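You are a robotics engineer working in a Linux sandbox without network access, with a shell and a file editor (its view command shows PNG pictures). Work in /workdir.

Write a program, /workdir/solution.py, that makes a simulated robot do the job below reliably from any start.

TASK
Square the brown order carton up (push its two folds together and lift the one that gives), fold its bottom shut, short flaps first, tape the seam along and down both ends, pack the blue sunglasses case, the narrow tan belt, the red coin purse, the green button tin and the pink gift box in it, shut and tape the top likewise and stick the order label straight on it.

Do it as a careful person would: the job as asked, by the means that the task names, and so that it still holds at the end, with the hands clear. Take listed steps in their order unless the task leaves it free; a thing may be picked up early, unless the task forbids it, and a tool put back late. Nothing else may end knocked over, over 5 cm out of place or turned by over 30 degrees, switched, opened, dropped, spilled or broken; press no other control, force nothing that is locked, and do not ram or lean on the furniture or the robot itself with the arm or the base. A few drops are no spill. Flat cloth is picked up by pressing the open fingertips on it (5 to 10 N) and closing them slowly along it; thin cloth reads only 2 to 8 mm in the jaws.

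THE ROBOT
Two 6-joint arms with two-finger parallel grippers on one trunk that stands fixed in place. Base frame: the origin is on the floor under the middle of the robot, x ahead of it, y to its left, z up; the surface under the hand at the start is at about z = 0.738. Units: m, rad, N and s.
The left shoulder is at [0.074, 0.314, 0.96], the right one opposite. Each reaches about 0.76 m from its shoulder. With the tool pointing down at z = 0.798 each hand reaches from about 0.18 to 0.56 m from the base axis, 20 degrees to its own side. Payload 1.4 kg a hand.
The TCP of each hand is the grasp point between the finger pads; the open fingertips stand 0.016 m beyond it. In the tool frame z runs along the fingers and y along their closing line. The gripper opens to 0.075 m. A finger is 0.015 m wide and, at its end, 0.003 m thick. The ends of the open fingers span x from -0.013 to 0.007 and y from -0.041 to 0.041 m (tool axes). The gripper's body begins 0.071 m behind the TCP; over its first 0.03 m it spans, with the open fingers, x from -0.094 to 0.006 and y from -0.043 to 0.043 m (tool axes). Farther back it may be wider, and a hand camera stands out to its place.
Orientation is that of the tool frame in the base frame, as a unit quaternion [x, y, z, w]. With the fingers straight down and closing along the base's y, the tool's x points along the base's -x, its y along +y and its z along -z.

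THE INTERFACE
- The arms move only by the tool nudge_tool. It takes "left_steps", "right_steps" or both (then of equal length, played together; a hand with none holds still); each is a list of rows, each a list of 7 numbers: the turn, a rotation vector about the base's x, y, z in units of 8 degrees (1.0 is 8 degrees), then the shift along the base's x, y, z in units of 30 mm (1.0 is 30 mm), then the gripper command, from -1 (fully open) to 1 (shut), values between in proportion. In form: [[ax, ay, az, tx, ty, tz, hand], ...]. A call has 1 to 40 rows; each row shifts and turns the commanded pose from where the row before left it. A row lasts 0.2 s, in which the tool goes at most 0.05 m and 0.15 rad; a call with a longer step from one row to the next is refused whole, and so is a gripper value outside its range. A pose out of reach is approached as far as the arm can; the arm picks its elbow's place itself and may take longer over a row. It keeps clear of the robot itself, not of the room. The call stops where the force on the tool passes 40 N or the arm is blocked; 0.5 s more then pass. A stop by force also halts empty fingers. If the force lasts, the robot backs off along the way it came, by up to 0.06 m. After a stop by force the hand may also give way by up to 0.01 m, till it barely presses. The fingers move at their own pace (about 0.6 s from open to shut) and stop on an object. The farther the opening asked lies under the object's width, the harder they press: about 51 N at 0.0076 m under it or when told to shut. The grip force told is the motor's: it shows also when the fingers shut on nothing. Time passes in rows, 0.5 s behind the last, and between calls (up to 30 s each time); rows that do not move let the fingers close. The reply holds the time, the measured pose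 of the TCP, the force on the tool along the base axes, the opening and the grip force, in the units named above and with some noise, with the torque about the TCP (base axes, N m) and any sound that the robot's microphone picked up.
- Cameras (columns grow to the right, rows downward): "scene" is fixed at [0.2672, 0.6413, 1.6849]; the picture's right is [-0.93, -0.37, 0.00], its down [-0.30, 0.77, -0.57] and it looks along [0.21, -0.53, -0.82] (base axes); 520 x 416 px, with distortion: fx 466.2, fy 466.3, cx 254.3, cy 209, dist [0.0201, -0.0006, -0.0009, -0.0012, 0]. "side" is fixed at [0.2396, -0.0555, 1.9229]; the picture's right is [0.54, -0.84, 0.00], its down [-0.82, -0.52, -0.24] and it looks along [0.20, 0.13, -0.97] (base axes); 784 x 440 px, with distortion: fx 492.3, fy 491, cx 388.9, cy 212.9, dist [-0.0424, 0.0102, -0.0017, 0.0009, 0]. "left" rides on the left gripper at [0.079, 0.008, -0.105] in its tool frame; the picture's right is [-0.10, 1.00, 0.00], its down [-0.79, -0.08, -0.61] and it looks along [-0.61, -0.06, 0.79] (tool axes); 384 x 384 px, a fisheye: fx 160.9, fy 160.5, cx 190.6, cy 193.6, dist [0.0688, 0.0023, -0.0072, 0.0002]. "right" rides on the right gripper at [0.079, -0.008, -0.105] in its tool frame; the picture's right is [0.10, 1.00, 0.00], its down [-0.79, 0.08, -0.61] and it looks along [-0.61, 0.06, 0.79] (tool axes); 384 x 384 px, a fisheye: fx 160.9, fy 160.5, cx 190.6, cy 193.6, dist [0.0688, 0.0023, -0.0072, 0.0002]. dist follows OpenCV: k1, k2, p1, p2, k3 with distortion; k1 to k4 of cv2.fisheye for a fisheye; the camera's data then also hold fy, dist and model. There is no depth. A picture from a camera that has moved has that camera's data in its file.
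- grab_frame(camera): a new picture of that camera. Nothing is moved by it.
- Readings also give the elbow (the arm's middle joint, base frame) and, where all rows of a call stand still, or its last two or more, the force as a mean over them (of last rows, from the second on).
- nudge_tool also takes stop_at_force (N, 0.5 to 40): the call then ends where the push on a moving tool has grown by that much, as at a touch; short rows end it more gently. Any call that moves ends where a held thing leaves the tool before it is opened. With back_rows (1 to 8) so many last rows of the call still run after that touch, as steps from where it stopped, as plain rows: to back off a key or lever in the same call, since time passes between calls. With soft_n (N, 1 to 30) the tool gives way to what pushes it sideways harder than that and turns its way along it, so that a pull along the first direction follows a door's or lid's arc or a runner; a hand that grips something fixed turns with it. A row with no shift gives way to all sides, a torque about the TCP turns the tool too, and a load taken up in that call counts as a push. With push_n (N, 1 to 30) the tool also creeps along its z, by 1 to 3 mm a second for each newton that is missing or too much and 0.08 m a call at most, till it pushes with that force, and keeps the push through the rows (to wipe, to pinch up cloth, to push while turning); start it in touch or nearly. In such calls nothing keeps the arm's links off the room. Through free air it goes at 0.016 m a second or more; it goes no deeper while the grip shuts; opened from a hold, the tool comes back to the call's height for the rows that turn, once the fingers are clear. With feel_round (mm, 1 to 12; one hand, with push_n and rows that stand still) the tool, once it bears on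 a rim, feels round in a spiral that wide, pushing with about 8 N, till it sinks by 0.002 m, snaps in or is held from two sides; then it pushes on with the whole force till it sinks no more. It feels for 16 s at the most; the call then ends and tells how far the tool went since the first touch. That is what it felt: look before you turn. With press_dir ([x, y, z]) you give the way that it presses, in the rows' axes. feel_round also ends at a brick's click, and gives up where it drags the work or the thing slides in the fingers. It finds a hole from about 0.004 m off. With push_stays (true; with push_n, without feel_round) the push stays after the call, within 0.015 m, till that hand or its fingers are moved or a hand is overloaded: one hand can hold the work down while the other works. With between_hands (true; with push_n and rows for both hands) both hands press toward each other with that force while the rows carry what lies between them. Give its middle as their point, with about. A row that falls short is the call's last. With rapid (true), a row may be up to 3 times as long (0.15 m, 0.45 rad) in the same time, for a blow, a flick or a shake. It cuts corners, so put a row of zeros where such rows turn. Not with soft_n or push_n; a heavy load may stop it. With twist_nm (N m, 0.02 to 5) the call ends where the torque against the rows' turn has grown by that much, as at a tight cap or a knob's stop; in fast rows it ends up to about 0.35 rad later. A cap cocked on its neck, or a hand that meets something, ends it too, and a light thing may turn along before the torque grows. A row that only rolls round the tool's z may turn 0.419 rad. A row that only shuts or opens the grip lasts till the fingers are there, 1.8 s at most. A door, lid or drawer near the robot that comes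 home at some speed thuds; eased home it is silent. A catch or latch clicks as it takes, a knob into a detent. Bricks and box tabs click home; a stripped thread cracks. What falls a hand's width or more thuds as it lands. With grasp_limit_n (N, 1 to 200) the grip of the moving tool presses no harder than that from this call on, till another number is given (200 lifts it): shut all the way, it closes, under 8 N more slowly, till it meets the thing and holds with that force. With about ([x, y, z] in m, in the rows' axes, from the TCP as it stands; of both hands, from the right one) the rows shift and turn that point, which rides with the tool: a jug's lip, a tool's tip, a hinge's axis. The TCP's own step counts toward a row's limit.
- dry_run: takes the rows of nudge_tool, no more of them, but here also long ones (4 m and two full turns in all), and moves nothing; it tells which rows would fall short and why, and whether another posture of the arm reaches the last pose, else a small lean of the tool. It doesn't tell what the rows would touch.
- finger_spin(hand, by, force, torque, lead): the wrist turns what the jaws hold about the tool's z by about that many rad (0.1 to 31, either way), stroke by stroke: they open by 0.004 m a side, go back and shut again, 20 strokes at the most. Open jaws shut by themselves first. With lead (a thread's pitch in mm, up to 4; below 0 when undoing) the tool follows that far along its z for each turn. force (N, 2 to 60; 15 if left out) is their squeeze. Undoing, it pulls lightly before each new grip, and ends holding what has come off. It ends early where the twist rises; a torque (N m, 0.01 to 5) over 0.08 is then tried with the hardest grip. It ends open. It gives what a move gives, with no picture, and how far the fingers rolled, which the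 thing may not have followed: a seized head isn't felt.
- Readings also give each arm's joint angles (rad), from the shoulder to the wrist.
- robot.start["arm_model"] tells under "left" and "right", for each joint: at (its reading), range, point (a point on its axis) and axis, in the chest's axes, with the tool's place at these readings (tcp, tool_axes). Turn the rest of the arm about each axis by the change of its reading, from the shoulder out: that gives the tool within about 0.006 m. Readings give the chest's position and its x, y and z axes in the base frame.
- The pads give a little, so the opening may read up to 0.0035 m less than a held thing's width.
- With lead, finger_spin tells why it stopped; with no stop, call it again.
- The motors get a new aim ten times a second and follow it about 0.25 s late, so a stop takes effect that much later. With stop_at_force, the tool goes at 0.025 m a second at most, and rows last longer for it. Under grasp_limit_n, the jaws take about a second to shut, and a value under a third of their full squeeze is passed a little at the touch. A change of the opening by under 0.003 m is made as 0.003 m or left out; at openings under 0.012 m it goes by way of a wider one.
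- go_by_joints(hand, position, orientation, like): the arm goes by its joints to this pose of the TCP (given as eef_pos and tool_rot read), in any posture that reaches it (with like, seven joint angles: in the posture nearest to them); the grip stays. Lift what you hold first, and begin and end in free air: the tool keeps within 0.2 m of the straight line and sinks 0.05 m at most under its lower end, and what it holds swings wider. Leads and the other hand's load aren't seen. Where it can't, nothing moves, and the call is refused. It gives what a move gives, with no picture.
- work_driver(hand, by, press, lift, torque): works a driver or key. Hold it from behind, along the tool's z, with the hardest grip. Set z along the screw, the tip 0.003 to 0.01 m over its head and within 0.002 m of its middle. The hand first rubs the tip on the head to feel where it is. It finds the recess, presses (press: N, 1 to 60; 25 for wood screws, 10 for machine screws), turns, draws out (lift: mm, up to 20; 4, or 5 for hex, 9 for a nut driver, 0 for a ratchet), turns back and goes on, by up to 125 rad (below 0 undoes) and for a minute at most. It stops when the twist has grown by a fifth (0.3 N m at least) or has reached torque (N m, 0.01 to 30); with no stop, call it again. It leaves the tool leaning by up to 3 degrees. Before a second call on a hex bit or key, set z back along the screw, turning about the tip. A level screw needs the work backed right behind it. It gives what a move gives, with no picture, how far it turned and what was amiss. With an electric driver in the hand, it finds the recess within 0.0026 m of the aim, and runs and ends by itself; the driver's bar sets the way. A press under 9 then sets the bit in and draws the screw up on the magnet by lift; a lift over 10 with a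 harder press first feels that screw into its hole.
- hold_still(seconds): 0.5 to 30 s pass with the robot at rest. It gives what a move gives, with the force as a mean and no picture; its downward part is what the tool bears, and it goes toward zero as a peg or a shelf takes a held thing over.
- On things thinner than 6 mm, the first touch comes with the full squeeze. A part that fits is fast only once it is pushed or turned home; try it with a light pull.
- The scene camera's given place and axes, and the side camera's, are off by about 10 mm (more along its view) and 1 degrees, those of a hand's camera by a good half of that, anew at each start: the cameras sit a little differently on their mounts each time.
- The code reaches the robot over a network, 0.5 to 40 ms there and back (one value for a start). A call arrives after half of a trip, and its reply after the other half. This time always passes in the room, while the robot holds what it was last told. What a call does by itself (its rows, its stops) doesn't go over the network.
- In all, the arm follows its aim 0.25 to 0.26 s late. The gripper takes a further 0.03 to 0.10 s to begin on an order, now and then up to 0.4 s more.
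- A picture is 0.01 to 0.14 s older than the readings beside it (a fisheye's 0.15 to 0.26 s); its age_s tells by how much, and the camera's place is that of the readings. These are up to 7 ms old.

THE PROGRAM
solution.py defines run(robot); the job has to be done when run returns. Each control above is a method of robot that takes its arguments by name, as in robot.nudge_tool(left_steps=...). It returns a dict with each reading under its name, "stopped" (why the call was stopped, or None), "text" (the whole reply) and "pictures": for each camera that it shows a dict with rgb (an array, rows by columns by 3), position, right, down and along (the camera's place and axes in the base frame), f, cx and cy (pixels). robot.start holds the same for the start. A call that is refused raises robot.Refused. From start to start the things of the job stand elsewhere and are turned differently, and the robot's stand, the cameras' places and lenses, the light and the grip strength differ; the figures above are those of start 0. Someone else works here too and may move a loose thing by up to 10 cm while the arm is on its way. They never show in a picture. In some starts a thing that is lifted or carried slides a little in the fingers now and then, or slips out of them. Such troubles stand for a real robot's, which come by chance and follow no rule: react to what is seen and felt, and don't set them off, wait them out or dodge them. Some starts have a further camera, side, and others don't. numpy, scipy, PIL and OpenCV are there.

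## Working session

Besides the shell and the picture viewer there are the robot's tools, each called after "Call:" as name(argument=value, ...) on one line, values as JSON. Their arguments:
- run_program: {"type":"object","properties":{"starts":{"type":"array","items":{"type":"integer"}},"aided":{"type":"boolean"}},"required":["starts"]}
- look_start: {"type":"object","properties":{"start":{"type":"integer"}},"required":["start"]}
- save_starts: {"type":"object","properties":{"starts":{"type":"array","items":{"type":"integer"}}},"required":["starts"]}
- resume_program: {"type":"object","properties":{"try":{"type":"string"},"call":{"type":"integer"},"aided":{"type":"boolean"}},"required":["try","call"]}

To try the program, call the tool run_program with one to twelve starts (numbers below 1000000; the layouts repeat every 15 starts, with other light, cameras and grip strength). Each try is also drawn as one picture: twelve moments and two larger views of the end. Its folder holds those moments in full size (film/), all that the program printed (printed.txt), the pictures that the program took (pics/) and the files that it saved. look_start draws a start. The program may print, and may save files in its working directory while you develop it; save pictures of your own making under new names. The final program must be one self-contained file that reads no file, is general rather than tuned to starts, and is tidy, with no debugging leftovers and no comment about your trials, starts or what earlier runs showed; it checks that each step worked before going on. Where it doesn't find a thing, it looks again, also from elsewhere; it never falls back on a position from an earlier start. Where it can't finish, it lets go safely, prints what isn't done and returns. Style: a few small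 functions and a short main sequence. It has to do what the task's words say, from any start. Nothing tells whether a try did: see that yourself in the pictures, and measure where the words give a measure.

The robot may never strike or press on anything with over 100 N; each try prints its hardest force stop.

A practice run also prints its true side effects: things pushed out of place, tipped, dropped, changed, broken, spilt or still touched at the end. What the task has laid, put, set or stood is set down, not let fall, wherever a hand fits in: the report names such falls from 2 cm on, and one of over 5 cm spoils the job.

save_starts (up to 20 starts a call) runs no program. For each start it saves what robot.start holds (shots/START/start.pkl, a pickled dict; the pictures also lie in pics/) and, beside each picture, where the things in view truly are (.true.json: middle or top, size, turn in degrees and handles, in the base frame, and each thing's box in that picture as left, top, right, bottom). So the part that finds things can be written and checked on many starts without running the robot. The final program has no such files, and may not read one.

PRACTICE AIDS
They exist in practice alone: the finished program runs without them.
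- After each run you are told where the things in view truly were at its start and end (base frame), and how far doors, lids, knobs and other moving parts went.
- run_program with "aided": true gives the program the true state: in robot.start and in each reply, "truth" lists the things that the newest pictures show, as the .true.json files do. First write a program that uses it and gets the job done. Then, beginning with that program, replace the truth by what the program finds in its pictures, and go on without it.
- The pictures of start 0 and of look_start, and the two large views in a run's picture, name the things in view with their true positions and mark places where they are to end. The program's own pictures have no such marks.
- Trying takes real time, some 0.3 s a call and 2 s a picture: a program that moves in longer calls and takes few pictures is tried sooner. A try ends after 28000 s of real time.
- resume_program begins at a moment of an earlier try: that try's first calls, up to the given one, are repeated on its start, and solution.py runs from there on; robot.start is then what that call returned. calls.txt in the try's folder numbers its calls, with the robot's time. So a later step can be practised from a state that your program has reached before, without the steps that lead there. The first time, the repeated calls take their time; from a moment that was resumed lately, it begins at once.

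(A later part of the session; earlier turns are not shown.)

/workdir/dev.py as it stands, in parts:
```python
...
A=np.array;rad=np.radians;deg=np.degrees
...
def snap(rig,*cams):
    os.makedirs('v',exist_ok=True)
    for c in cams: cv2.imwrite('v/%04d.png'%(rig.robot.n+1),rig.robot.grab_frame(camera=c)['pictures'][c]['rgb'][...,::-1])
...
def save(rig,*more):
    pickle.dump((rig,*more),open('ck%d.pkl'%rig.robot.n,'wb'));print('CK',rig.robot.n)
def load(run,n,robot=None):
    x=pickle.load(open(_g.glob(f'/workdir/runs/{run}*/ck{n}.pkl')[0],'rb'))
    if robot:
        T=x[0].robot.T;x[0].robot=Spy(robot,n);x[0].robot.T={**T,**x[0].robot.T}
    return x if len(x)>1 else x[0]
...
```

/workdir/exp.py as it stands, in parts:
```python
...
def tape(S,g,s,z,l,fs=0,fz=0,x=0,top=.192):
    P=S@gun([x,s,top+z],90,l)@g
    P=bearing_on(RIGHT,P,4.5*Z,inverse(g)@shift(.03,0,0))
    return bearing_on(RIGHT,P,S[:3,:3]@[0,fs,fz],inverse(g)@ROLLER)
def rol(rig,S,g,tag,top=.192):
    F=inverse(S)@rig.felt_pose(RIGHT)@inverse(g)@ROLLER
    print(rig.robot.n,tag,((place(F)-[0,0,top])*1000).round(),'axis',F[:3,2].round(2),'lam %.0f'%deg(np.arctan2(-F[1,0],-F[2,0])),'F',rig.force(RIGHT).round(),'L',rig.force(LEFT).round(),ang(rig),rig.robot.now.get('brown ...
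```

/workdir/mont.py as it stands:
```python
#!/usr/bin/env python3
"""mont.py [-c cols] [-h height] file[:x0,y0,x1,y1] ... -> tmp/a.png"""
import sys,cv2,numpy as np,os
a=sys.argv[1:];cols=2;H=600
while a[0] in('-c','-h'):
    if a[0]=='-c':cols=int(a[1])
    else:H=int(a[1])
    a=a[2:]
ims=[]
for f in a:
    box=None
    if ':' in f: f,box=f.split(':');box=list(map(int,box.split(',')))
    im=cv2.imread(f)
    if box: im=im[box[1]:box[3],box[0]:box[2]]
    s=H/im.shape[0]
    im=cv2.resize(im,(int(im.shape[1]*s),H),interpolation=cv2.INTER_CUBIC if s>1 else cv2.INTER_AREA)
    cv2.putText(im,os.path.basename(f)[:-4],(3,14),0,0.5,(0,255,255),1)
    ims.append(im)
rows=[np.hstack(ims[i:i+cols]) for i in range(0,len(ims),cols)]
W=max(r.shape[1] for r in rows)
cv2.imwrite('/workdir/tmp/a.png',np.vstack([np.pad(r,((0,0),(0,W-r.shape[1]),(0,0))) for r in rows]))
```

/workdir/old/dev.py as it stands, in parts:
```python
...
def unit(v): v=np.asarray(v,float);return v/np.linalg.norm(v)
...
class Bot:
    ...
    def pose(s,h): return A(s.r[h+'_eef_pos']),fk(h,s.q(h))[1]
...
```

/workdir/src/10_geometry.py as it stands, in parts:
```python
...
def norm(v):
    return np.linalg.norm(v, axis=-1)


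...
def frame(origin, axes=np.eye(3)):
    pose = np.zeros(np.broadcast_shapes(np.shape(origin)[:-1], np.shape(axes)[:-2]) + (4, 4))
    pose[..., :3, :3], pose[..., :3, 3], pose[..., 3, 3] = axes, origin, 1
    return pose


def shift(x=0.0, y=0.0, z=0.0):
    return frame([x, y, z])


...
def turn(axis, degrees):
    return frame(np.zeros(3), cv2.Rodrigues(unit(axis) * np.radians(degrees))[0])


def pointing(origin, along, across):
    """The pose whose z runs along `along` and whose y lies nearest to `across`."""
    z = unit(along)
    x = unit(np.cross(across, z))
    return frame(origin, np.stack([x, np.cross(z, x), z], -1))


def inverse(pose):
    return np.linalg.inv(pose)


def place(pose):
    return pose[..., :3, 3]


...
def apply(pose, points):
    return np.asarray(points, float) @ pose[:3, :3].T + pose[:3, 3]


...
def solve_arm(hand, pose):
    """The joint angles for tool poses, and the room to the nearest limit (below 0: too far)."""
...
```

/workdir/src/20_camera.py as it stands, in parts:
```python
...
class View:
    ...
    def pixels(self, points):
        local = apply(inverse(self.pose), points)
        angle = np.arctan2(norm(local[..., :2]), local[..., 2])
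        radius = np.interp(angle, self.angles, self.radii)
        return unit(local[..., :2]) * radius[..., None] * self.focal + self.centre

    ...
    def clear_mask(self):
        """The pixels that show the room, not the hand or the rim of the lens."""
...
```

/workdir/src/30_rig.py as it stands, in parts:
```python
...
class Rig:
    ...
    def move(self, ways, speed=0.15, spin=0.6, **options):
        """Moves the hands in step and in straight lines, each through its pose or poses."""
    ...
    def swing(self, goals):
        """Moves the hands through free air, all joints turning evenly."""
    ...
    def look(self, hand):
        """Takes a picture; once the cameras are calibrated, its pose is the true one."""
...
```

Call:
resume_program(try="041_start4", call=174, aided=true)

```text
start 4: the program ran to its end; ended at 371 s after 7 calls; force stops 0; side effects: ord carton back bottom is still touched; ord carton front bottom is still touched; ord gun is still touched; picture: runs/042_start4/film.png
truly, at the start (base frame, m): brown order carton middle [0.511, 0.155, 0.741], turned -95.0 degrees; blue sunglasses case middle [0.521, 0.509, 0.76], turned -55.0 degrees; brown order carton inside top [0.467, 0.159, 0.828], turned -95.0 degrees; narrow tan belt middle [0.565, 0.595, 0.757], turned -58.0 degrees; red coin purse middle [0.47, 0.43, 0.755], turned -53.0 degrees; green button tin middle [0.617, 0.51, 0.755], turned -38.0 degrees; pink gift box middle [0.419, 0.51, 0.758], turned -64.0 degrees; order label middle [0.549, -0.458, 0.814], turned -74.0 degrees; brown order carton back bottom flap middle [0.403, -0.006, 0.751], turned to 0.0 degrees (shut 90.0, open 0.0); brown order carton right bottom flap middle [0.404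, -0.041, 0.744], turned to -0.0 degrees (shut 90.0, open 0.0); brown order carton front bottom flap middle [0.418, 0.163, 0.741], turned to 0.0 degrees (shut 90.0, open 0.0); brown order carton back wall middle [0.497, -0.014, 0.751], turned to 178.0 degrees (shut 90.0, open 0.0); brown order carton left bottom flap middle [0.425, 0.198, 0.748], turned to 0.0 degrees (shut 90.0, open 0.0); brown order carton left wall middle [0.514, 0.19, 0.748], turned to 2.0 degrees (shut 90.0, open 0.0); brown order carton back top flap middle [0.59, -0.022, 0.751], turned to 0.0 degrees (shut 90.0, open 0.0); cream picking tray middle [0.519, 0.508, 0.745], turned -58.0 degrees
truly, at the end (base frame, m): brown order carton middle [0.329, 0.014, 0.876], turned -80.0 degrees; blue sunglasses case middle [0.521, 0.509, 0.76], turned -55.0 degrees; brown order carton inside top [0.415, 0.029, 0.92], turned -80.0 degrees; narrow tan belt middle [0.565, 0.595, 0.757], turned -58.0 degrees; red coin purse middle [0.47, 0.43, 0.755], turned -53.0 degrees; green button tin middle [0.617, 0.51, 0.755], turned -38.0 degrees; pink gift box middle [0.419, 0.51, 0.758], turned -64.0 degrees; order label middle [0.549, -0.458, 0.814], turned -74.0 degrees; brown order carton left bottom flap middle [0.401, 0.103, 0.919], turned to 94.8 degrees (shut 90.0, open 0.0); red tape gun middle [0.421, 0.013, 1.09], turned -83.0 degrees; brown order carton left wall middle [0.395, 0.146, 0.876], turned to 87.7 degrees (shut 90.0, open 0.0); brown order carton front bottom flap middle [0.372, 0.021, 0.926], turned to 90.4 degrees (shut 90.0, open 0.0); brown order carton back bottom flap middle [0.459, 0.029, 0.926], turned to 90.4 degrees (shut 90.0, open 0.0); brown order carton left top flap middle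 [0.395, 0.145, 0.786], turned to 1.2 degrees (shut 90.0, open 0.0); brown order carton back wall middle [0.501, 0.037, 0.876], turned to 92.3 degrees (shut 90.0, open 0.0); brown order carton right bottom flap middle [0.43, -0.052, 0.919], turned to 94.2 degrees (shut 90.0, open 0.0)
truly, parts that move: brown order carton back bottom flap turns from 90 (shut) to 0 (open) degrees: 0 at the start, 0 to 90.4 on the way, 90.4 at the end; brown order carton right bottom flap turns from 90 (shut) to 0 (open) degrees: -0 at the start, -0 to 94.2 on the way, 94.2 at the end; brown order carton front bottom flap turns from 90 (shut) to 0 (open) degrees: 0 at the start, 0 to 90.4 on the way, 90.4 at the end; brown order carton back wall turns from 90 (shut) to 0 (open) degrees: 178 at the start, 92.2 to 178 on the way, 92.3 at the end; brown order carton left bottom flap turns from 90 (shut) to 0 (open) degrees: 0 at the start, 0 to 94.8 on the way, 94.8 at the end; brown order carton left wall turns from 90 (shut) to 0 (open) degrees: 2 at the start, 2 to 87.8 on the way, 87.7 at the end; brown order carton back top flap turns from 90 (shut) to 0 (open) degrees: 0 at the start, 0 to 0 on the way, 0 at the end; brown order carton left top flap turns from 90 (shut) to 0 (open) degrees: 1.2 at the start, 1.2 to 1.2 on the way, 1.2 at the end
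[-0.011  0.087  0.194]
176 a [ -6. -41.   2.] axis [-1.   -0.03  0.04] lam 16 F [-2. -3. -5.] L [1. 0. 9.] bbf=90 fbf=90 lbf=94 ltf=1 lw=87 rbf=94 [0.329, 0.014, 0.876]
177 b [-6. -1.  2.] axis [-1.   -0.02  0.04] lam 19 F [-2. -3. -3.] L [1. 0. 9.] bbf=90 fbf=90 lbf=94 ltf=1 lw=87 rbf=94 [0.329, 0.014, 0.876]
CK 181
```

View /workdir/start0/pics/000_scene.png

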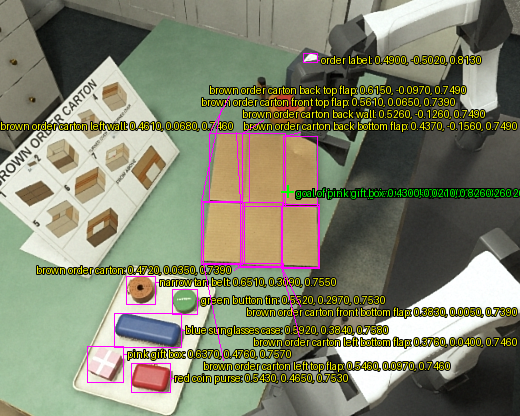

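```bash
cd /workdir && ls runs/042_start4/v && python3 mont.py -c 2 -h 520 runs/042_start4/v/0178.png runs/042_start4/v/0179.png:200,50,600,400 runs/042_start4/v/0180.png runs/042_start4/v/0181.png
```

```text
0175.png
0178.png
0179.png
0180.png
0181.png
```

View /workdir/tmp/a.png

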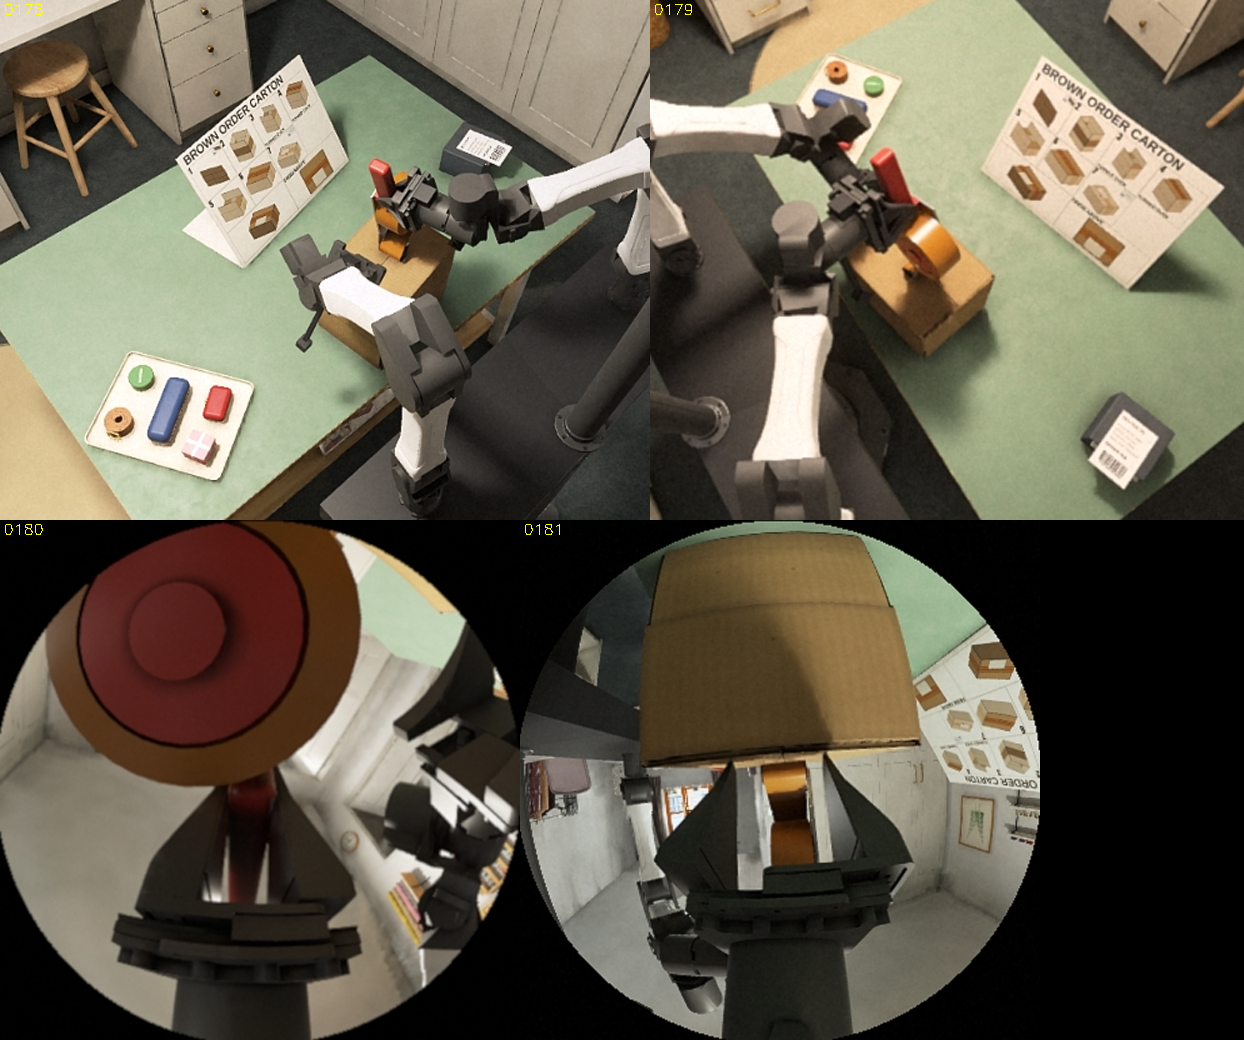

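```bash
cd /workdir && cat >> dev.py <<'E'
def eye(rig,h,spot,target,roll=0,up=Z):
    """tool pose that puts the hand camera at spot looking at target"""
    a=unit(A(target)-A(spot));return pointing(spot,a,-A(up))@turn(Z,roll)@inverse(rig.mounts[h])
E
cat > tmp/t.py <<'E'
import sys; sys.path.insert(0,'/workdir')
from exp import *
rig,S,g=load('042',181)
for sp in ([-.16,.08,.26],[-.16,.12,.26],[-.15,.1,.3],[-.15,.05,.3],[-.13,.02,.3]):
  for tg in ([0,0,.2],[0,-.08,.2],[-.03,-.1,.15]):
    for roll in (0,90,-90,180):
        P=eye(rig,LEFT,apply(S,sp),apply(S,tg),roll);m=solve_arm(LEFT,P)[1]
        if m>0.03:print(sp,tg,roll,m.round(2),place(inverse(S)@P))
E
python3 tmp/t.py
```

```text
[-0.16, 0.08, 0.26] [0, 0, 0.2] 90 0.34 [-0.048  0.021  0.218]
[-0.16, 0.08, 0.26] [0, 0, 0.2] -90 0.22 [-0.046  0.026  0.217]
[-0.16, 0.08, 0.26] [0, 0, 0.2] 180 0.89 [-0.048  0.024  0.215]
[-0.16, 0.08, 0.26] [0, -0.08, 0.2] 90 0.45 [-0.071 -0.013  0.226]
[-0.16, 0.08, 0.26] [0, -0.08, 0.2] -90 0.31 [-0.067 -0.009  0.226]
[-0.16, 0.08, 0.26] [0, -0.08, 0.2] 180 1.0 [-0.07  -0.011  0.223]
[-0.16, 0.08, 0.26] [-0.03, -0.1, 0.15] 90 0.59 [-0.092 -0.018  0.201]
[-0.16, 0.08, 0.26] [-0.03, -0.1, 0.15] -90 0.47 [-0.088 -0.015  0.201]
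[-0.16, 0.08, 0.26] [-0.03, -0.1, 0.15] 180 0.81 [-0.091 -0.016  0.199]
[-0.16, 0.12, 0.26] [0, 0, 0.2] 90 0.44 [-0.059  0.041  0.222]
[-0.16, 0.12, 0.26] [0, 0, 0.2] -90 0.26 [-0.057  0.045  0.221]
[-0.16, 0.12, 0.26] [0, 0, 0.2] 180 0.98 [-0.059  0.044  0.219]
[-0.16, 0.12, 0.26] [0, -0.08, 0.2] 90 0.53 [-0.081  0.017  0.23 ]
[-0.16, 0.12, 0.26] [0, -0.08, 0.2] -90 0.39 [-0.077  0.02   0.229]
[-0.16, 0.12, 0.26] [0, -0.08, 0.2] 180 1.06 [-0.08   0.019  0.227]
[-0.16, 0.12, 0.26] [-0.03, -0.1, 0.15] 90 0.49 [-0.1    0.013  0.208]
[-0.16, 0.12, 0.26] [-0.03, -0.1, 0.15] -90 0.52 [-0.096  0.016  0.207]
[-0.16, 0.12, 0.26] [-0.03, -0.1, 0.15] 180 0.89 [-0.099  0.015  0.205]
[-0.15, 0.1, 0.3] [0, 0, 0.2] 90 0.42 [-0.054  0.033  0.236]
[-0.15, 0.1, 0.3] [0, 0, 0.2] -90 0.38 [-0.052  0.038  0.235]
[-0.15, 0.1, 0.3] [0, 0, 0.2] 180 0.61 [-0.054  0.036  0.233]
[-0.15, 0.1, 0.3] [0, -0.08, 0.2] 90 0.58 [-0.073  0.004  0.248]
[-0.15, 0.1, 0.3] [0, -0.08, 0.2] -90 0.44 [-0.07   0.008  0.247]
[-0.15, 0.1, 0.3] [0, -0.08, 0.2] 180 0.72 [-0.072  0.006  0.245]
[-0.15, 0.1, 0.3] [-0.03, -0.1, 0.15] 90 0.56 [-0.094  0.003  0.228]
[-0.15, 0.1, 0.3] [-0.03, -0.1, 0.15] -90 0.57 [-0.09   0.005  0.228]
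[-0.15, 0.1, 0.3] [-0.03, -0.1, 0.15] 180 0.56 [-0.093  0.005  0.226]
[-0.15, 0.05, 0.3] [0, 0, 0.2] 90 0.19 [-0.044  0.012  0.229]
[-0.15, 0.05, 0.3] [0, 0, 0.2] -90 0.09 [-0.043  0.017  0.229]
[-0.15, 0.05, 0.3] [0, 0, 0.2] 180 0.46 [-0.045  0.014  0.227]
[-0.15, 0.05, 0.3] [0, -0.08, 0.2] 90 0.41 [-0.062 -0.03   0.24 ]
[-0.15, 0.05, 0.3] [0, -0.08, 0.2] -90 0.38 [-0.059 -0.026  0.24 ]
[-0.15, 0.05, 0.3] [0, -0.08, 0.2] 180 0.59 [-0.061 -0.027  0.238]
[-0.15, 0.05, 0.3] [-0.03, -0.1, 0.15] 90 0.56 [-0.086 -0.034  0.218]
[-0.15, 0.05, 0.3] [-0.03, -0.1, 0.15] -90 0.54 [-0.083 -0.03   0.218]
[-0.15, 0.05, 0.3] [-0.03, -0.1, 0.15] 180 0.38 [-0.086 -0.031  0.216]
[-0.13, 0.02, 0.3] [0, 0, 0.2] 90 0.04 [-0.025  0.001  0.22 ]
[-0.13, 0.02, 0.3] [0, 0, 0.2] 180 0.31 [-0.027  0.004  0.217]
[-0.13, 0.02, 0.3] [0, -0.08, 0.2] 90 0.36 [-0.041 -0.051  0.231]
[-0.13, 0.02, 0.3] [0, -0.08, 0.2] -90 0.42 [-0.039 -0.047  0.23 ]
[-0.13, 0.02, 0.3] [0, -0.08, 0.2] 180 0.4 [-0.041 -0.049  0.229]
[-0.13, 0.02, 0.3] [-0.03, -0.1, 0.15] 90 0.53 [-0.07  -0.056  0.208]
[-0.13, 0.02, 0.3] [-0.03, -0.1, 0.15] -90 0.59 [-0.067 -0.052  0.208]
[-0.13, 0.02, 0.3] [-0.03, -0.1, 0.15] 180 0.12 [-0.07  -0.053  0.206]
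```

```bash
cd /workdir && cat > solution.py <<'E'
import sys; sys.path.insert(0,'/workdir')
from exp import *
def run(robot):
    rig,S,g=load('042',181,robot)
    rig.move({RIGHT:tape(S,g,0,.012,18,0,-16)},.04);rol(rig,S,g,'a')
    rig.move({LEFT:shift(-.02,.1,.04)@rig.pose[LEFT]})
    P=max((eye(rig,LEFT,apply(S,[-.18,.05,.23]),apply(S,[0,0.03,.22]),r) for r in(90,-90)),key=lambda P:apply(P,[-.1,0,-.1])[1])
    print(place(inverse(S)@P),solve_arm(LEFT,P))
    rig.swing({LEFT:shift(-.03,.15,.02)@P});rig.move({LEFT:P});rig.look(LEFT);rol(rig,S,g,'b');save(rig,S,g)
    rig.move({RIGHT:tape(S,g,0.05,.012,18,0,-16),LEFT:S@shift(0,.03)@inverse(S)@P},.04);rol(rig,S,g,'c');rig.look(LEFT)
    snap(rig,'side');save(rig,S,g)
E
```

```text
(no output)
```

Call:
resume_program(try="042_start4", call=181, aided=true)

```text
start 4: the program ran to its end; ended at 383 s after 8 calls; force stops 0; side effects: ord gun is still touched; ord carton front bottom is still touched; picture: runs/043_start4/film.png
truly, at the start (base frame, m): brown order carton middle [0.511, 0.155, 0.741], turned -95.0 degrees; blue sunglasses case middle [0.521, 0.509, 0.76], turned -55.0 degrees; brown order carton inside top [0.467, 0.159, 0.828], turned -95.0 degrees; narrow tan belt middle [0.565, 0.595, 0.757], turned -58.0 degrees; red coin purse middle [0.47, 0.43, 0.755], turned -53.0 degrees; green button tin middle [0.617, 0.51, 0.755], turned -38.0 degrees; pink gift box middle [0.419, 0.51, 0.758], turned -64.0 degrees; order label middle [0.549, -0.458, 0.814], turned -74.0 degrees; brown order carton back bottom flap middle [0.403, -0.006, 0.751], turned to 0.0 degrees (shut 90.0, open 0.0); brown order carton right bottom flap middle [0.404, -0.041, 0.744], turned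 to -0.0 degrees (shut 90.0, open 0.0); brown order carton front bottom flap middle [0.418, 0.163, 0.741], turned to 0.0 degrees (shut 90.0, open 0.0); brown order carton back wall middle [0.497, -0.014, 0.751], turned to 178.0 degrees (shut 90.0, open 0.0); brown order carton left bottom flap middle [0.425, 0.198, 0.748], turned to 0.0 degrees (shut 90.0, open 0.0); brown order carton left wall middle [0.514, 0.19, 0.748], turned to 2.0 degrees (shut 90.0, open 0.0); brown order carton back top flap middle [0.59, -0.022, 0.751], turned to 0.0 degrees (shut 90.0, open 0.0); cream picking tray middle [0.519, 0.508, 0.745], turned -58.0 degrees
truly, at the end (base frame, m): brown order carton middle [0.36, -0.051, 0.876], turned -73.0 degrees; blue sunglasses case middle [0.521, 0.509, 0.76], turned -55.0 degrees; brown order carton inside top [0.443, -0.025, 0.92], turned -73.0 degrees; narrow tan belt middle [0.565, 0.595, 0.757], turned -58.0 degrees; red coin purse middle [0.47, 0.43, 0.755], turned -53.0 degrees; green button tin middle [0.617, 0.51, 0.755], turned -38.0 degrees; pink gift box middle [0.419, 0.51, 0.758], turned -64.0 degrees; order label middle [0.549, -0.458, 0.814], turned -74.0 degrees; red tape gun middle [0.415, 0.053, 1.09], turned -85.0 degrees; brown order carton left bottom flap middle [0.42, 0.054, 0.919], turned to 94.8 degrees (shut 90.0, open 0.0); brown order carton left wall middle [0.406, 0.094, 0.876], turned to 92.1 degrees (shut 90.0, open 0.0); brown order carton front bottom flap middle [0.401, -0.038, 0.926], turned to 90.4 degrees (shut 90.0, open 0.0); brown order carton back bottom flap middle [0.483, -0.006, 0.926], turned to 90.4 degrees (shut 90.0, open 0.0); brown order carton left top flap middle [0.407, 0.093, 0.786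], turned to 1.2 degrees (shut 90.0, open 0.0); brown order carton back wall middle [0.524, 0.006, 0.876], turned to 87.9 degrees (shut 90.0, open 0.0); brown order carton right bottom flap middle [0.463, -0.098, 0.919], turned to 94.2 degrees (shut 90.0, open 0.0)
truly, parts that move: brown order carton back bottom flap turns from 90 (shut) to 0 (open) degrees: 0 at the start, 0 to 90.4 on the way, 90.4 at the end; brown order carton right bottom flap turns from 90 (shut) to 0 (open) degrees: -0 at the start, -0 to 94.2 on the way, 94.2 at the end; brown order carton front bottom flap turns from 90 (shut) to 0 (open) degrees: 0 at the start, 0 to 90.4 on the way, 90.4 at the end; brown order carton back wall turns from 90 (shut) to 0 (open) degrees: 178 at the start, 87.9 to 178 on the way, 87.9 at the end; brown order carton left bottom flap turns from 90 (shut) to 0 (open) degrees: 0 at the start, 0 to 94.8 on the way, 94.8 at the end; brown order carton left wall turns from 90 (shut) to 0 (open) degrees: 2 at the start, 2 to 92.1 on the way, 92.1 at the end; brown order carton back top flap turns from 90 (shut) to 0 (open) degrees: 0 at the start, 0 to 0 on the way, 0 at the end; brown order carton left top flap turns from 90 (shut) to 0 (open) degrees: 1.2 at the start, 1.2 to 1.2 on the way, 1.2 at the end
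  # 182 ['heard: rip']
182 a [-4. -3. -1.] axis [-1.   -0.02  0.04] lam 19 F [-3. -0.  7.] L [ 1. -0. 10.] bbf=90 fbf=90 lbf=94 ltf=1 lw=87 rbf=94 [0.329, 0.014, 0.876]
[-0.048  0.033  0.223] (array([ 0.615,  0.301,  2.841, -1.526,  1.598,  1.701]), np.float64(0.01011010142323543))
!! reach left 21 22 -0.05 [-0.101 -0.099  3.105 -1.376  0.882  1.663]
!! reach left 0 6 -0.04 [ 0.053 -0.031  3.094 -1.44   1.037  1.673]
  # 185 ['heard: rip']
186 b [ -5. -11.  -1.] axis [-1.   -0.01  0.04] lam 21 F [ 1. -1.  6.] L [-5.  8.  9.] bbf=90 fbf=90 lbf=94 ltf=1 lw=92 rbf=94 [0.361, -0.05, 0.876]
CK 186
!! reach left 6 7 -0.04 [ 0.515  0.266  2.923 -1.573  1.498  1.697]
  # 187 ['heard: rip']
187 c [-7. 30. -1.] axis [-1.    0.    0.05] lam 23 F [-2. -3.  6.] L [ 2. -2.  5.] bbf=90 fbf=90 lbf=94 ltf=1 lw=92 rbf=94 [0.36, -0.051, 0.876]
CK 189
```

```bash
cd /workdir && python3 mont.py -c 2 -h 700 runs/043_start4/v/*.png
```

```text
(no output)
```

View /workdir/tmp/a.png

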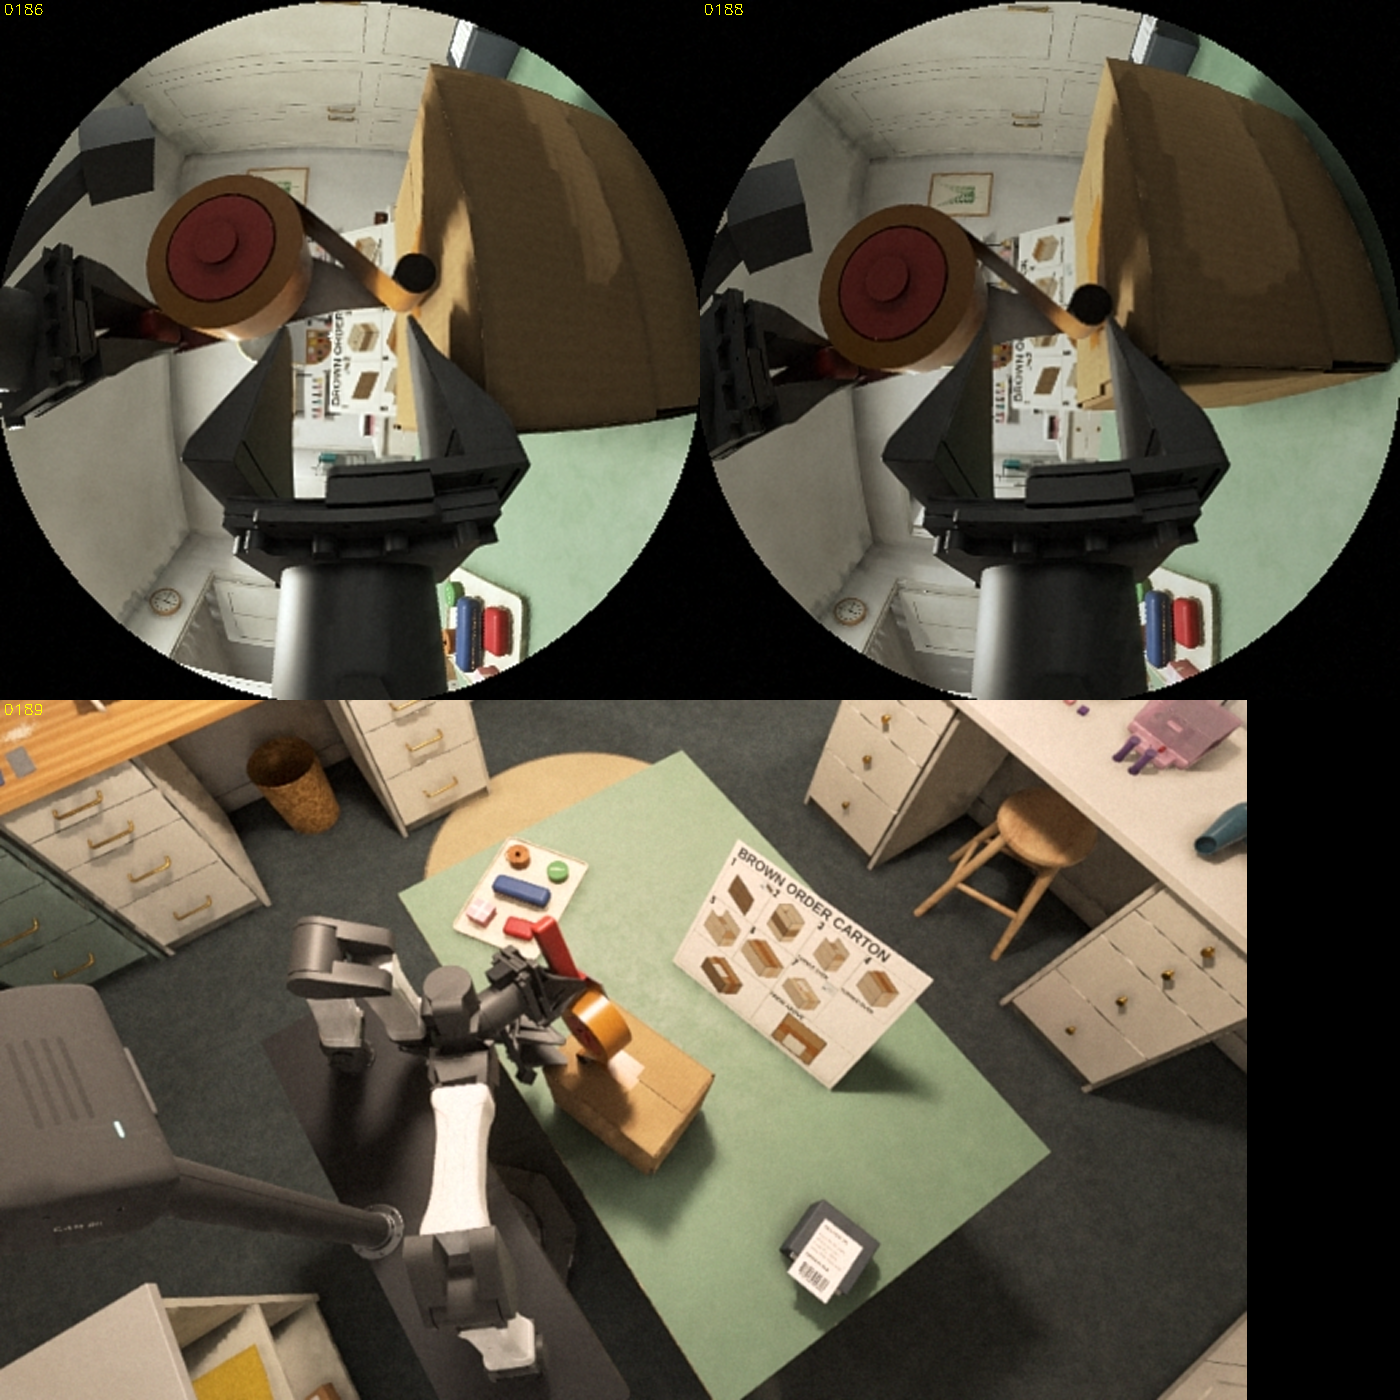

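```bash
cd /workdir && cat > solution.py <<'E'
import sys; sys.path.insert(0,'/workdir')
from exp import *
def run(robot):
    rig,S,g=load('043',189,robot)
    for a in ((.03,.012,20,0,-10),(.036,.012,20,0,-8),(.042,.012,20,0,-6),(.048,.012,20,0,-4),(.054,.015,20),(.06,.04,20),(.06,.04,5),(.06,.04,-10),(.06,.07,-10)):
        rig.move({RIGHT:tape(S,g,*a)},.04);rol(rig,S,g,a)
        if a[1]>.02:rig.look(LEFT)
E
```

```text
(no output)
```

Call:
resume_program(try="043_start4", call=189, aided=true)

```text
start 4: the program ran to its end; ended at 394 s after 13 calls; force stops 0; side effects: ord gun is still touched; ord carton front bottom is still touched; picture: runs/044_start4/film.png
truly, at the start (base frame, m): brown order carton middle [0.511, 0.155, 0.741], turned -95.0 degrees; blue sunglasses case middle [0.521, 0.509, 0.76], turned -55.0 degrees; brown order carton inside top [0.467, 0.159, 0.828], turned -95.0 degrees; narrow tan belt middle [0.565, 0.595, 0.757], turned -58.0 degrees; red coin purse middle [0.47, 0.43, 0.755], turned -53.0 degrees; green button tin middle [0.617, 0.51, 0.755], turned -38.0 degrees; pink gift box middle [0.419, 0.51, 0.758], turned -64.0 degrees; order label middle [0.549, -0.458, 0.814], turned -74.0 degrees; brown order carton back bottom flap middle [0.403, -0.006, 0.751], turned to 0.0 degrees (shut 90.0, open 0.0); brown order carton right bottom flap middle [0.404, -0.041, 0.744], turned to -0.0 degrees (shut 90.0, open 0.0); brown order carton front bottom flap middle [0.418, 0.163, 0.741], turned to 0.0 degrees (shut 90.0, open 0.0); brown order carton back wall middle [0.497, -0.014, 0.751], turned to 178.0 degrees (shut 90.0, open 0.0); brown order carton left bottom flap middle [0.425, 0.198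, 0.748], turned to 0.0 degrees (shut 90.0, open 0.0); brown order carton left wall middle [0.514, 0.19, 0.748], turned to 2.0 degrees (shut 90.0, open 0.0); brown order carton back top flap middle [0.59, -0.022, 0.751], turned to 0.0 degrees (shut 90.0, open 0.0); cream picking tray middle [0.519, 0.508, 0.745], turned -58.0 degrees
truly, at the end (base frame, m): brown order carton middle [0.36, -0.051, 0.876], turned -73.0 degrees; blue sunglasses case middle [0.521, 0.509, 0.76], turned -55.0 degrees; brown order carton inside top [0.443, -0.025, 0.92], turned -73.0 degrees; narrow tan belt middle [0.565, 0.595, 0.757], turned -58.0 degrees; red coin purse middle [0.47, 0.43, 0.755], turned -53.0 degrees; green button tin middle [0.617, 0.51, 0.755], turned -38.0 degrees; pink gift box middle [0.419, 0.51, 0.758], turned -64.0 degrees; order label middle [0.549, -0.458, 0.814], turned -74.0 degrees; red tape gun middle [0.425, 0.005, 1.14], turned 96.0 degrees; brown order carton left bottom flap middle [0.421, 0.054, 0.919], turned to 94.8 degrees (shut 90.0, open 0.0); brown order carton left wall middle [0.406, 0.094, 0.876], turned to 92.1 degrees (shut 90.0, open 0.0); brown order carton front bottom flap middle [0.401, -0.038, 0.926], turned to 90.3 degrees (shut 90.0, open 0.0); brown order carton back bottom flap middle [0.483, -0.006, 0.926], turned to 90.4 degrees (shut 90.0, open 0.0); brown order carton left top flap middle [0.407, 0.093, 0.786], turned to 1.2 degrees (shut 90.0, open 0.0); brown order carton back wall middle [0.524, 0.006, 0.876], turned to 87.9 degrees (shut 90.0, open 0.0); brown order carton right bottom flap middle [0.464, -0.098, 0.919], turned to 94.2 degrees (shut 90.0, open 0.0)
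truly, parts that move: brown order carton back bottom flap turns from 90 (shut) to 0 (open) degrees: 0 at the start, 0 to 90.4 on the way, 90.4 at the end; brown order carton right bottom flap turns from 90 (shut) to 0 (open) degrees: -0 at the start, -0 to 94.2 on the way, 94.2 at the end; brown order carton front bottom flap turns from 90 (shut) to 0 (open) degrees: 0 at the start, 0 to 90.4 on the way, 90.3 at the end; brown order carton back wall turns from 90 (shut) to 0 (open) degrees: 178 at the start, 87.9 to 178 on the way, 87.9 at the end; brown order carton left bottom flap turns from 90 (shut) to 0 (open) degrees: 0 at the start, 0 to 94.8 on the way, 94.8 at the end; brown order carton left wall turns from 90 (shut) to 0 (open) degrees: 2 at the start, 2 to 92.1 on the way, 92.1 at the end; brown order carton back top flap turns from 90 (shut) to 0 (open) degrees: 0 at the start, 0 to 0 on the way, 0 at the end; brown order carton left top flap turns from 90 (shut) to 0 (open) degrees: 1.2 at the start, 1.2 to 1.2 on the way, 1.2 at the end
190 (0.03, 0.012, 20, 0, -10) [-4. 27.  1.] axis [-1.   -0.01  0.04] lam 22 F [1. 2. 1.] L [-0. -0.  6.] bbf=90 fbf=90 lbf=94 ltf=1 lw=92 rbf=94 [0.36, -0.051, 0.876]
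191 (0.036, 0.012, 20, 0, -8) [-5. 31.  1.] axis [-1.   -0.01  0.04] lam 22 F [-1. -3. -2.] L [ 0. -1.  6.] bbf=90 fbf=90 lbf=94 ltf=1 lw=92 rbf=94 [0.36, -0.051, 0.876]
192 (0.042, 0.012, 20, 0, -6) [-4. 39.  2.] axis [-1.   -0.02  0.04] lam 22 F [-2. -3. -4.] L [-1. -1.  6.] bbf=90 fbf=90 lbf=94 ltf=1 lw=92 rbf=94 [0.36, -0.051, 0.876]
193 (0.048, 0.012, 20, 0, -4) [-2. 48.  5.] axis [-1.   -0.02  0.03] lam 21 F [-1. -3. -4.] L [ 0. -0.  6.] bbf=90 fbf=90 lbf=94 ltf=1 lw=92 rbf=94 [0.36, -0.051, 0.876]
194 (0.054, 0.015, 20) [ 4. 60. 17.] axis [-1.   -0.03  0.01] lam 19 F [-0. -2. -6.] L [-0. -1.  6.] bbf=90 fbf=90 lbf=94 ltf=1 lw=92 rbf=94 [0.36, -0.051, 0.876]
195 (0.06, 0.04, 20) [ 4. 65. 43.] axis [-1.   -0.03  0.  ] lam 19 F [-2. -2. -5.] L [-0. -0.  6.] bbf=90 fbf=90 lbf=94 ltf=1 lw=92 rbf=94 [0.36, -0.051, 0.876]
197 (0.06, 0.04, 5) [ 2. 63. 40.] axis [-1.   -0.02  0.  ] lam 5 F [ 2.  5. -2.] L [-0. -0.  7.] bbf=90 fbf=90 lbf=94 ltf=1 lw=92 rbf=94 [0.36, -0.051, 0.876]
199 (0.06, 0.04, -10) [ 3. 65. 40.] axis [-1.   -0.02 -0.  ] lam -10 F [ 1.  0. -4.] L [ 0. -0.  6.] bbf=90 fbf=90 lbf=94 ltf=1 lw=92 rbf=94 [0.36, -0.051, 0.876]
201 (0.06, 0.07, -10) [ 4. 65. 72.] axis [-1.   -0.02 -0.01] lam -10 F [-1. -1. -6.] L [ 0. -1.  7.] bbf=90 fbf=90 lbf=94 ltf=1 lw=92 rbf=94 [0.36, -0.051, 0.876]
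```

```bash
cd /workdir && python3 mont.py -c 2 -h 560 $(for f in runs/044_start4/v/*.png; do echo $f:20,40,300,240; done)
```

```text
(no output)
```

View /workdir/tmp/a.png

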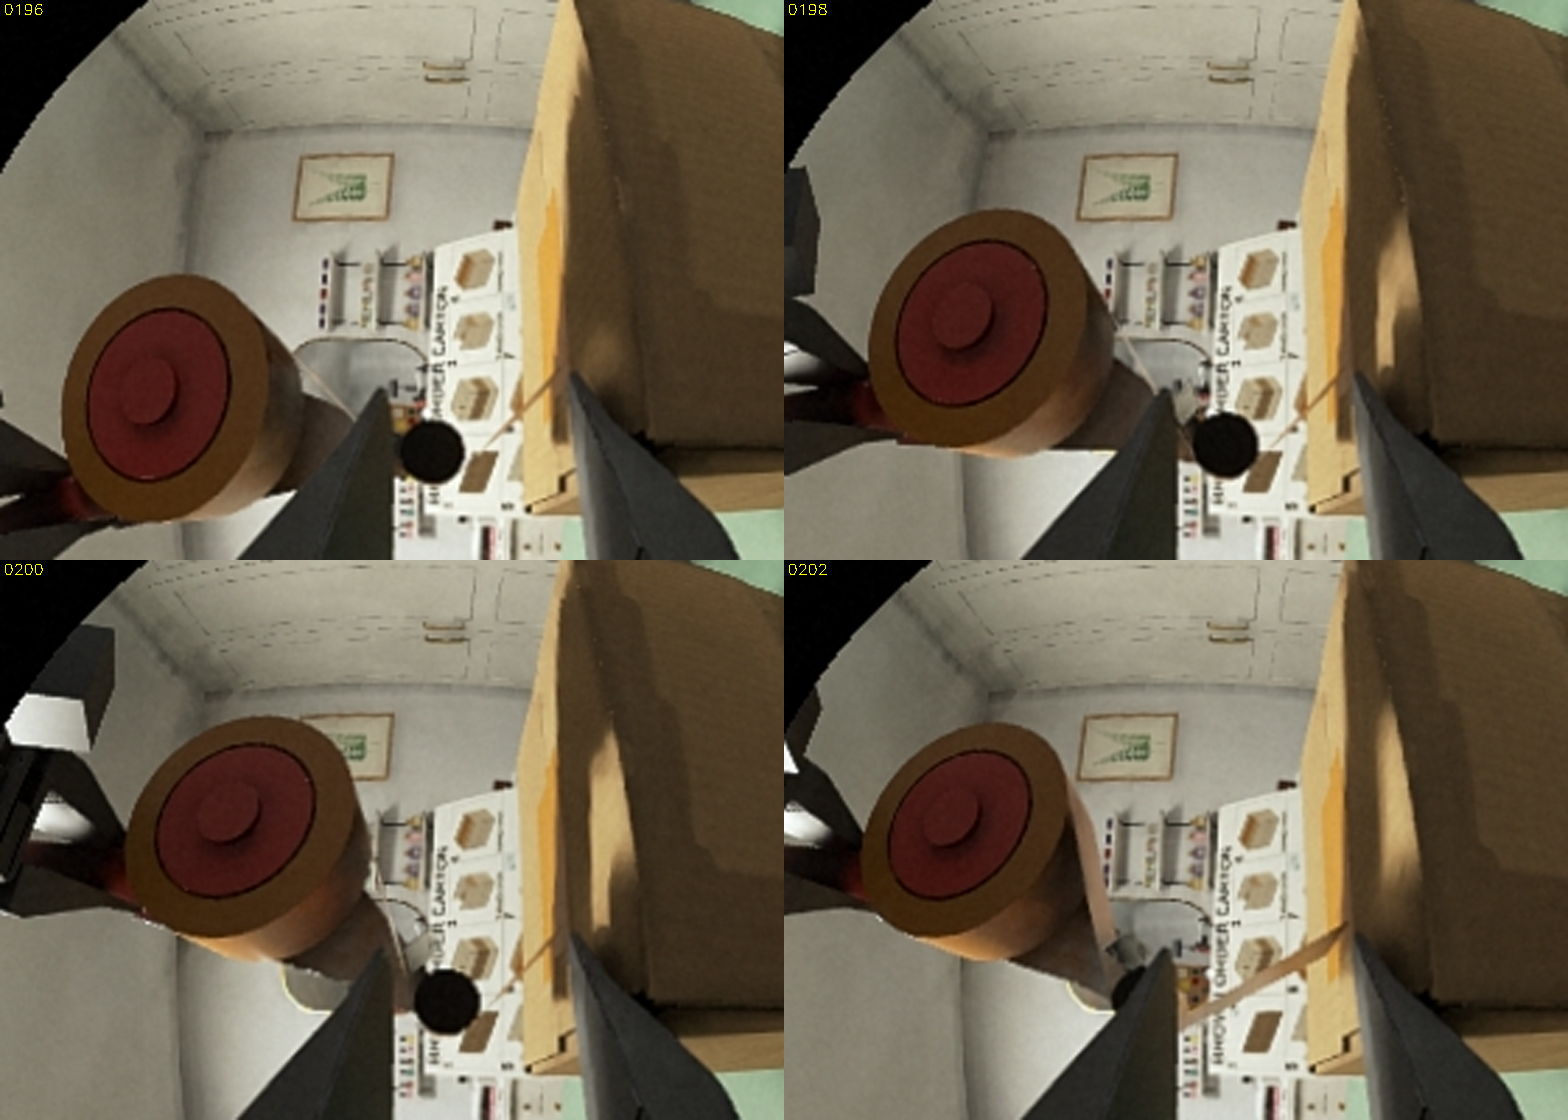

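```bash
cd /workdir && ls runs/039_start4/v runs/040_start4/v; cat runs/039_start4/solution.py; cat > tmp/t.py <<'E'
import sys; sys.path.insert(0,'/workdir')
from exp import *
import glob
out=[]
for f in glob.glob('runs/*/v/*.pkl'):
    try:v=pickle.load(open(f,'rb'))
    except Exception as e: continue
    t=getattr(v,'truth',{}).get('red tape gun')
    if not t or t['centre'][2]>.8: continue
    G=frame(t['centre'])@turn(Z,t['yaw']);p=apply(G,[.14,-.03,0]);px=v.pixels(p)
    if norm(px-v.centre)<170 and v.clear_mask()[int(px[1]),int(px[0])]: out.append((norm(p-place(v.pose)).round(3),f,px.round(),apply(inverse(G),place(v.pose))))
for o in sorted(out,key=lambda o:o[0])[:10]:print(o)
E
python3 tmp/t.py
```

```text
runs/039_start4/v:
0152.pkl
0152.png
0157.png

runs/040_start4/v:
0163.png
import sys; sys.path.insert(0,'/workdir')
from exp import *
def run(robot):
    rig=load('038',142,robot);S=shift(.421,.002,.739)
    rig.move({h:long(S,h,112) for h in HANDS},.06);rig.reading=rig.robot.hold_still(seconds=10);st(rig,112)
    rig.move({h:shift(z=.09)@long(S,h,90) for h in HANDS},.06);st(rig,'off');S=standing(rig)
    G=frame([0.490,-0.282,0.768])@turn(Z,2);g=hold(10,-.05,-.006)
    rig.opening={LEFT:.06,RIGHT:.06}
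    rig.swing({RIGHT:shift(z=.22)@G@g,LEFT:press(S,.04,.28,0)});rig.move({RIGHT:G@g,LEFT:press(S,.04,.2,12)},.1);st(rig,'press')
    rig.grip({RIGHT:0});ft(rig,'grip')
    G2=shift(0,-.02)@G@shift(-.045,-.017)@turn(Z,72)@shift(.045,.017)
    rig.move({RIGHT:[shift(z=.04)@G@g,shift(z=.04)@G2@g,G2@g]});rig.grip({RIGHT:.06})
    rig.move({RIGHT:shift(z=.1)@G2@g});rig.look(RIGHT);t=rig.robot.now['red tape gun'];print(t);G2=frame(t['centre'])@turn(Z,t['yaw'])
    g=hold(5,-.04,-.006)@turn(Z,180)
    rig.swing({RIGHT:shift(z=.1)@G2@g});rig.move({RIGHT:G2@g});rig.grip({RIGHT:0});ft(rig,'grip')
    rig.move({RIGHT:shift(0,-.04,.2)@G2@g});ft(rig,'lift');snap(rig,'scene');save(rig,S,g)
(np.float64(0.143), 'runs/010_start4/v/0031.pkl', array([183., 118.]), array([ 0.038, -0.038,  0.1  ]))
(np.float64(0.165), 'runs/010_start4/v/0029.pkl', array([192., 134.]), array([0.058, 0.071, 0.101]))
(np.float64(0.239), 'runs/010_start4/v/0027.pkl', array([286., 141.]), array([-0.   ,  0.   ,  0.191]))
(np.float64(0.366), 'runs/008_start4/v/0015.pkl', array([200., 138.]), array([-0.135,  0.085,  0.212]))
(np.float64(0.367), 'runs/027_start19/v/0015.pkl', array([199., 137.]), array([-0.135,  0.085,  0.213]))
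(np.float64(0.368), 'runs/027_start34/v/0015.pkl', array([199., 137.]), array([-0.137,  0.086,  0.213]))
(np.float64(0.38), 'runs/008_start4/v/0009.pkl', array([132., 160.]), array([-0.167, -0.189,  0.159]))
(np.float64(0.381), 'runs/027_start34/v/0009.pkl', array([132., 159.]), array([-0.166, -0.189,  0.163]))
(np.float64(0.381), 'runs/027_start19/v/0009.pkl', array([132., 160.]), array([-0.167, -0.188,  0.162]))
(np.float64(0.471), 'runs/008_start4/v/0024.pkl', array([203., 143.]), array([-0.253,  0.048,  0.248]))
```

```bash
cd /workdir && python3 mont.py -c 3 -h 500 runs/010_start4/v/0031.png:120,60,240,180 runs/010_start4/v/0029.png:130,80,250,200 runs/043_start4/v/0188.png:150,100,250,200
```

```text
(no output)
```

View /workdir/tmp/a.png

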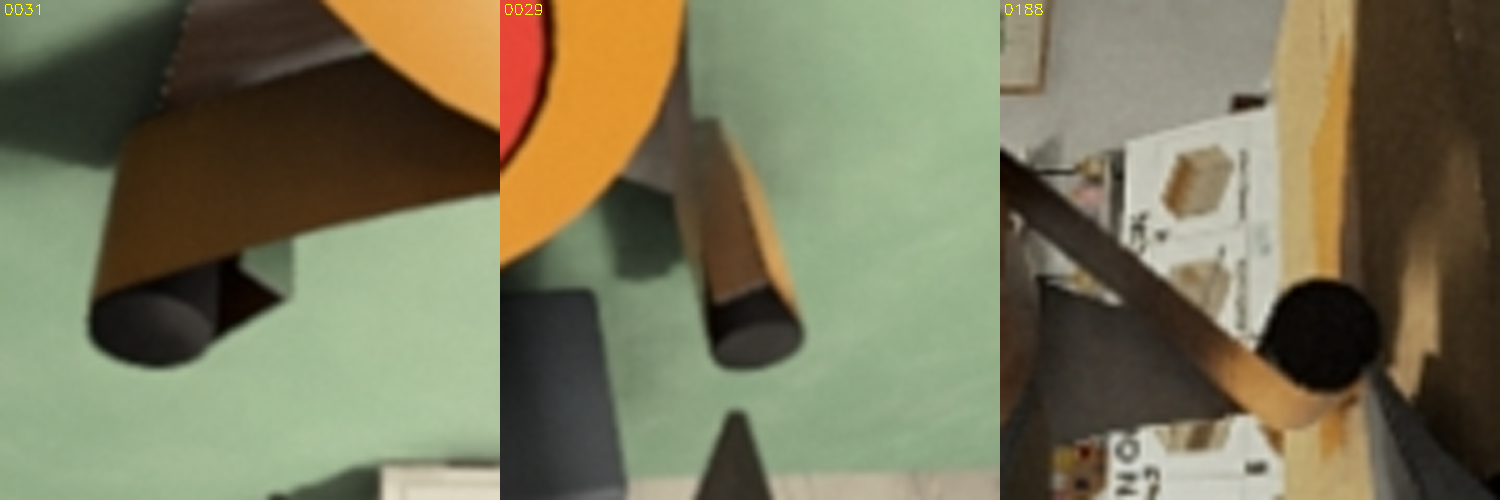

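```bash
cd /workdir && cat > solution.py <<'E'
import sys; sys.path.insert(0,'/workdir')
from exp import *
def run(robot):
    rig,S,g=load('043',189,robot)
    rig.move({RIGHT:tape(S,g,.04,.02,25),LEFT:shift(0,.04,.02)@rig.pose[LEFT]},.04)
    rig.move({LEFT:shift(0.03,.15,0)@rig.pose[LEFT]@turn(Y,0)},.1)
    S=shift(.443,-.025,.739)@turn(Z,17)
    P=max((eye(rig,LEFT,apply(S,[-.08,.33,.12]),apply(S,[0,0.12,.17]),r) for r in(90,-90,180)),key=lambda P:solve_arm(LEFT,P)[1])
    print(place(inverse(S)@P),solve_arm(LEFT,P));rig.swing({LEFT:P})
    for a in ((.14,.02,55),(.14,-.04,55),(.14,-.04,45),(.14,-.04,35),(.142,-.04,25),(.145,-.04,15),(.148,-.04,5),(.18,-.04,5)):
        rig.move({RIGHT:tape(S,g,*a)},.06);rol(rig,S,g,a)
        if a[2] in(45,25,5):rig.look(LEFT)
        if a[2]==45:save(rig,S,g)
E
```

```text
(no output)
```

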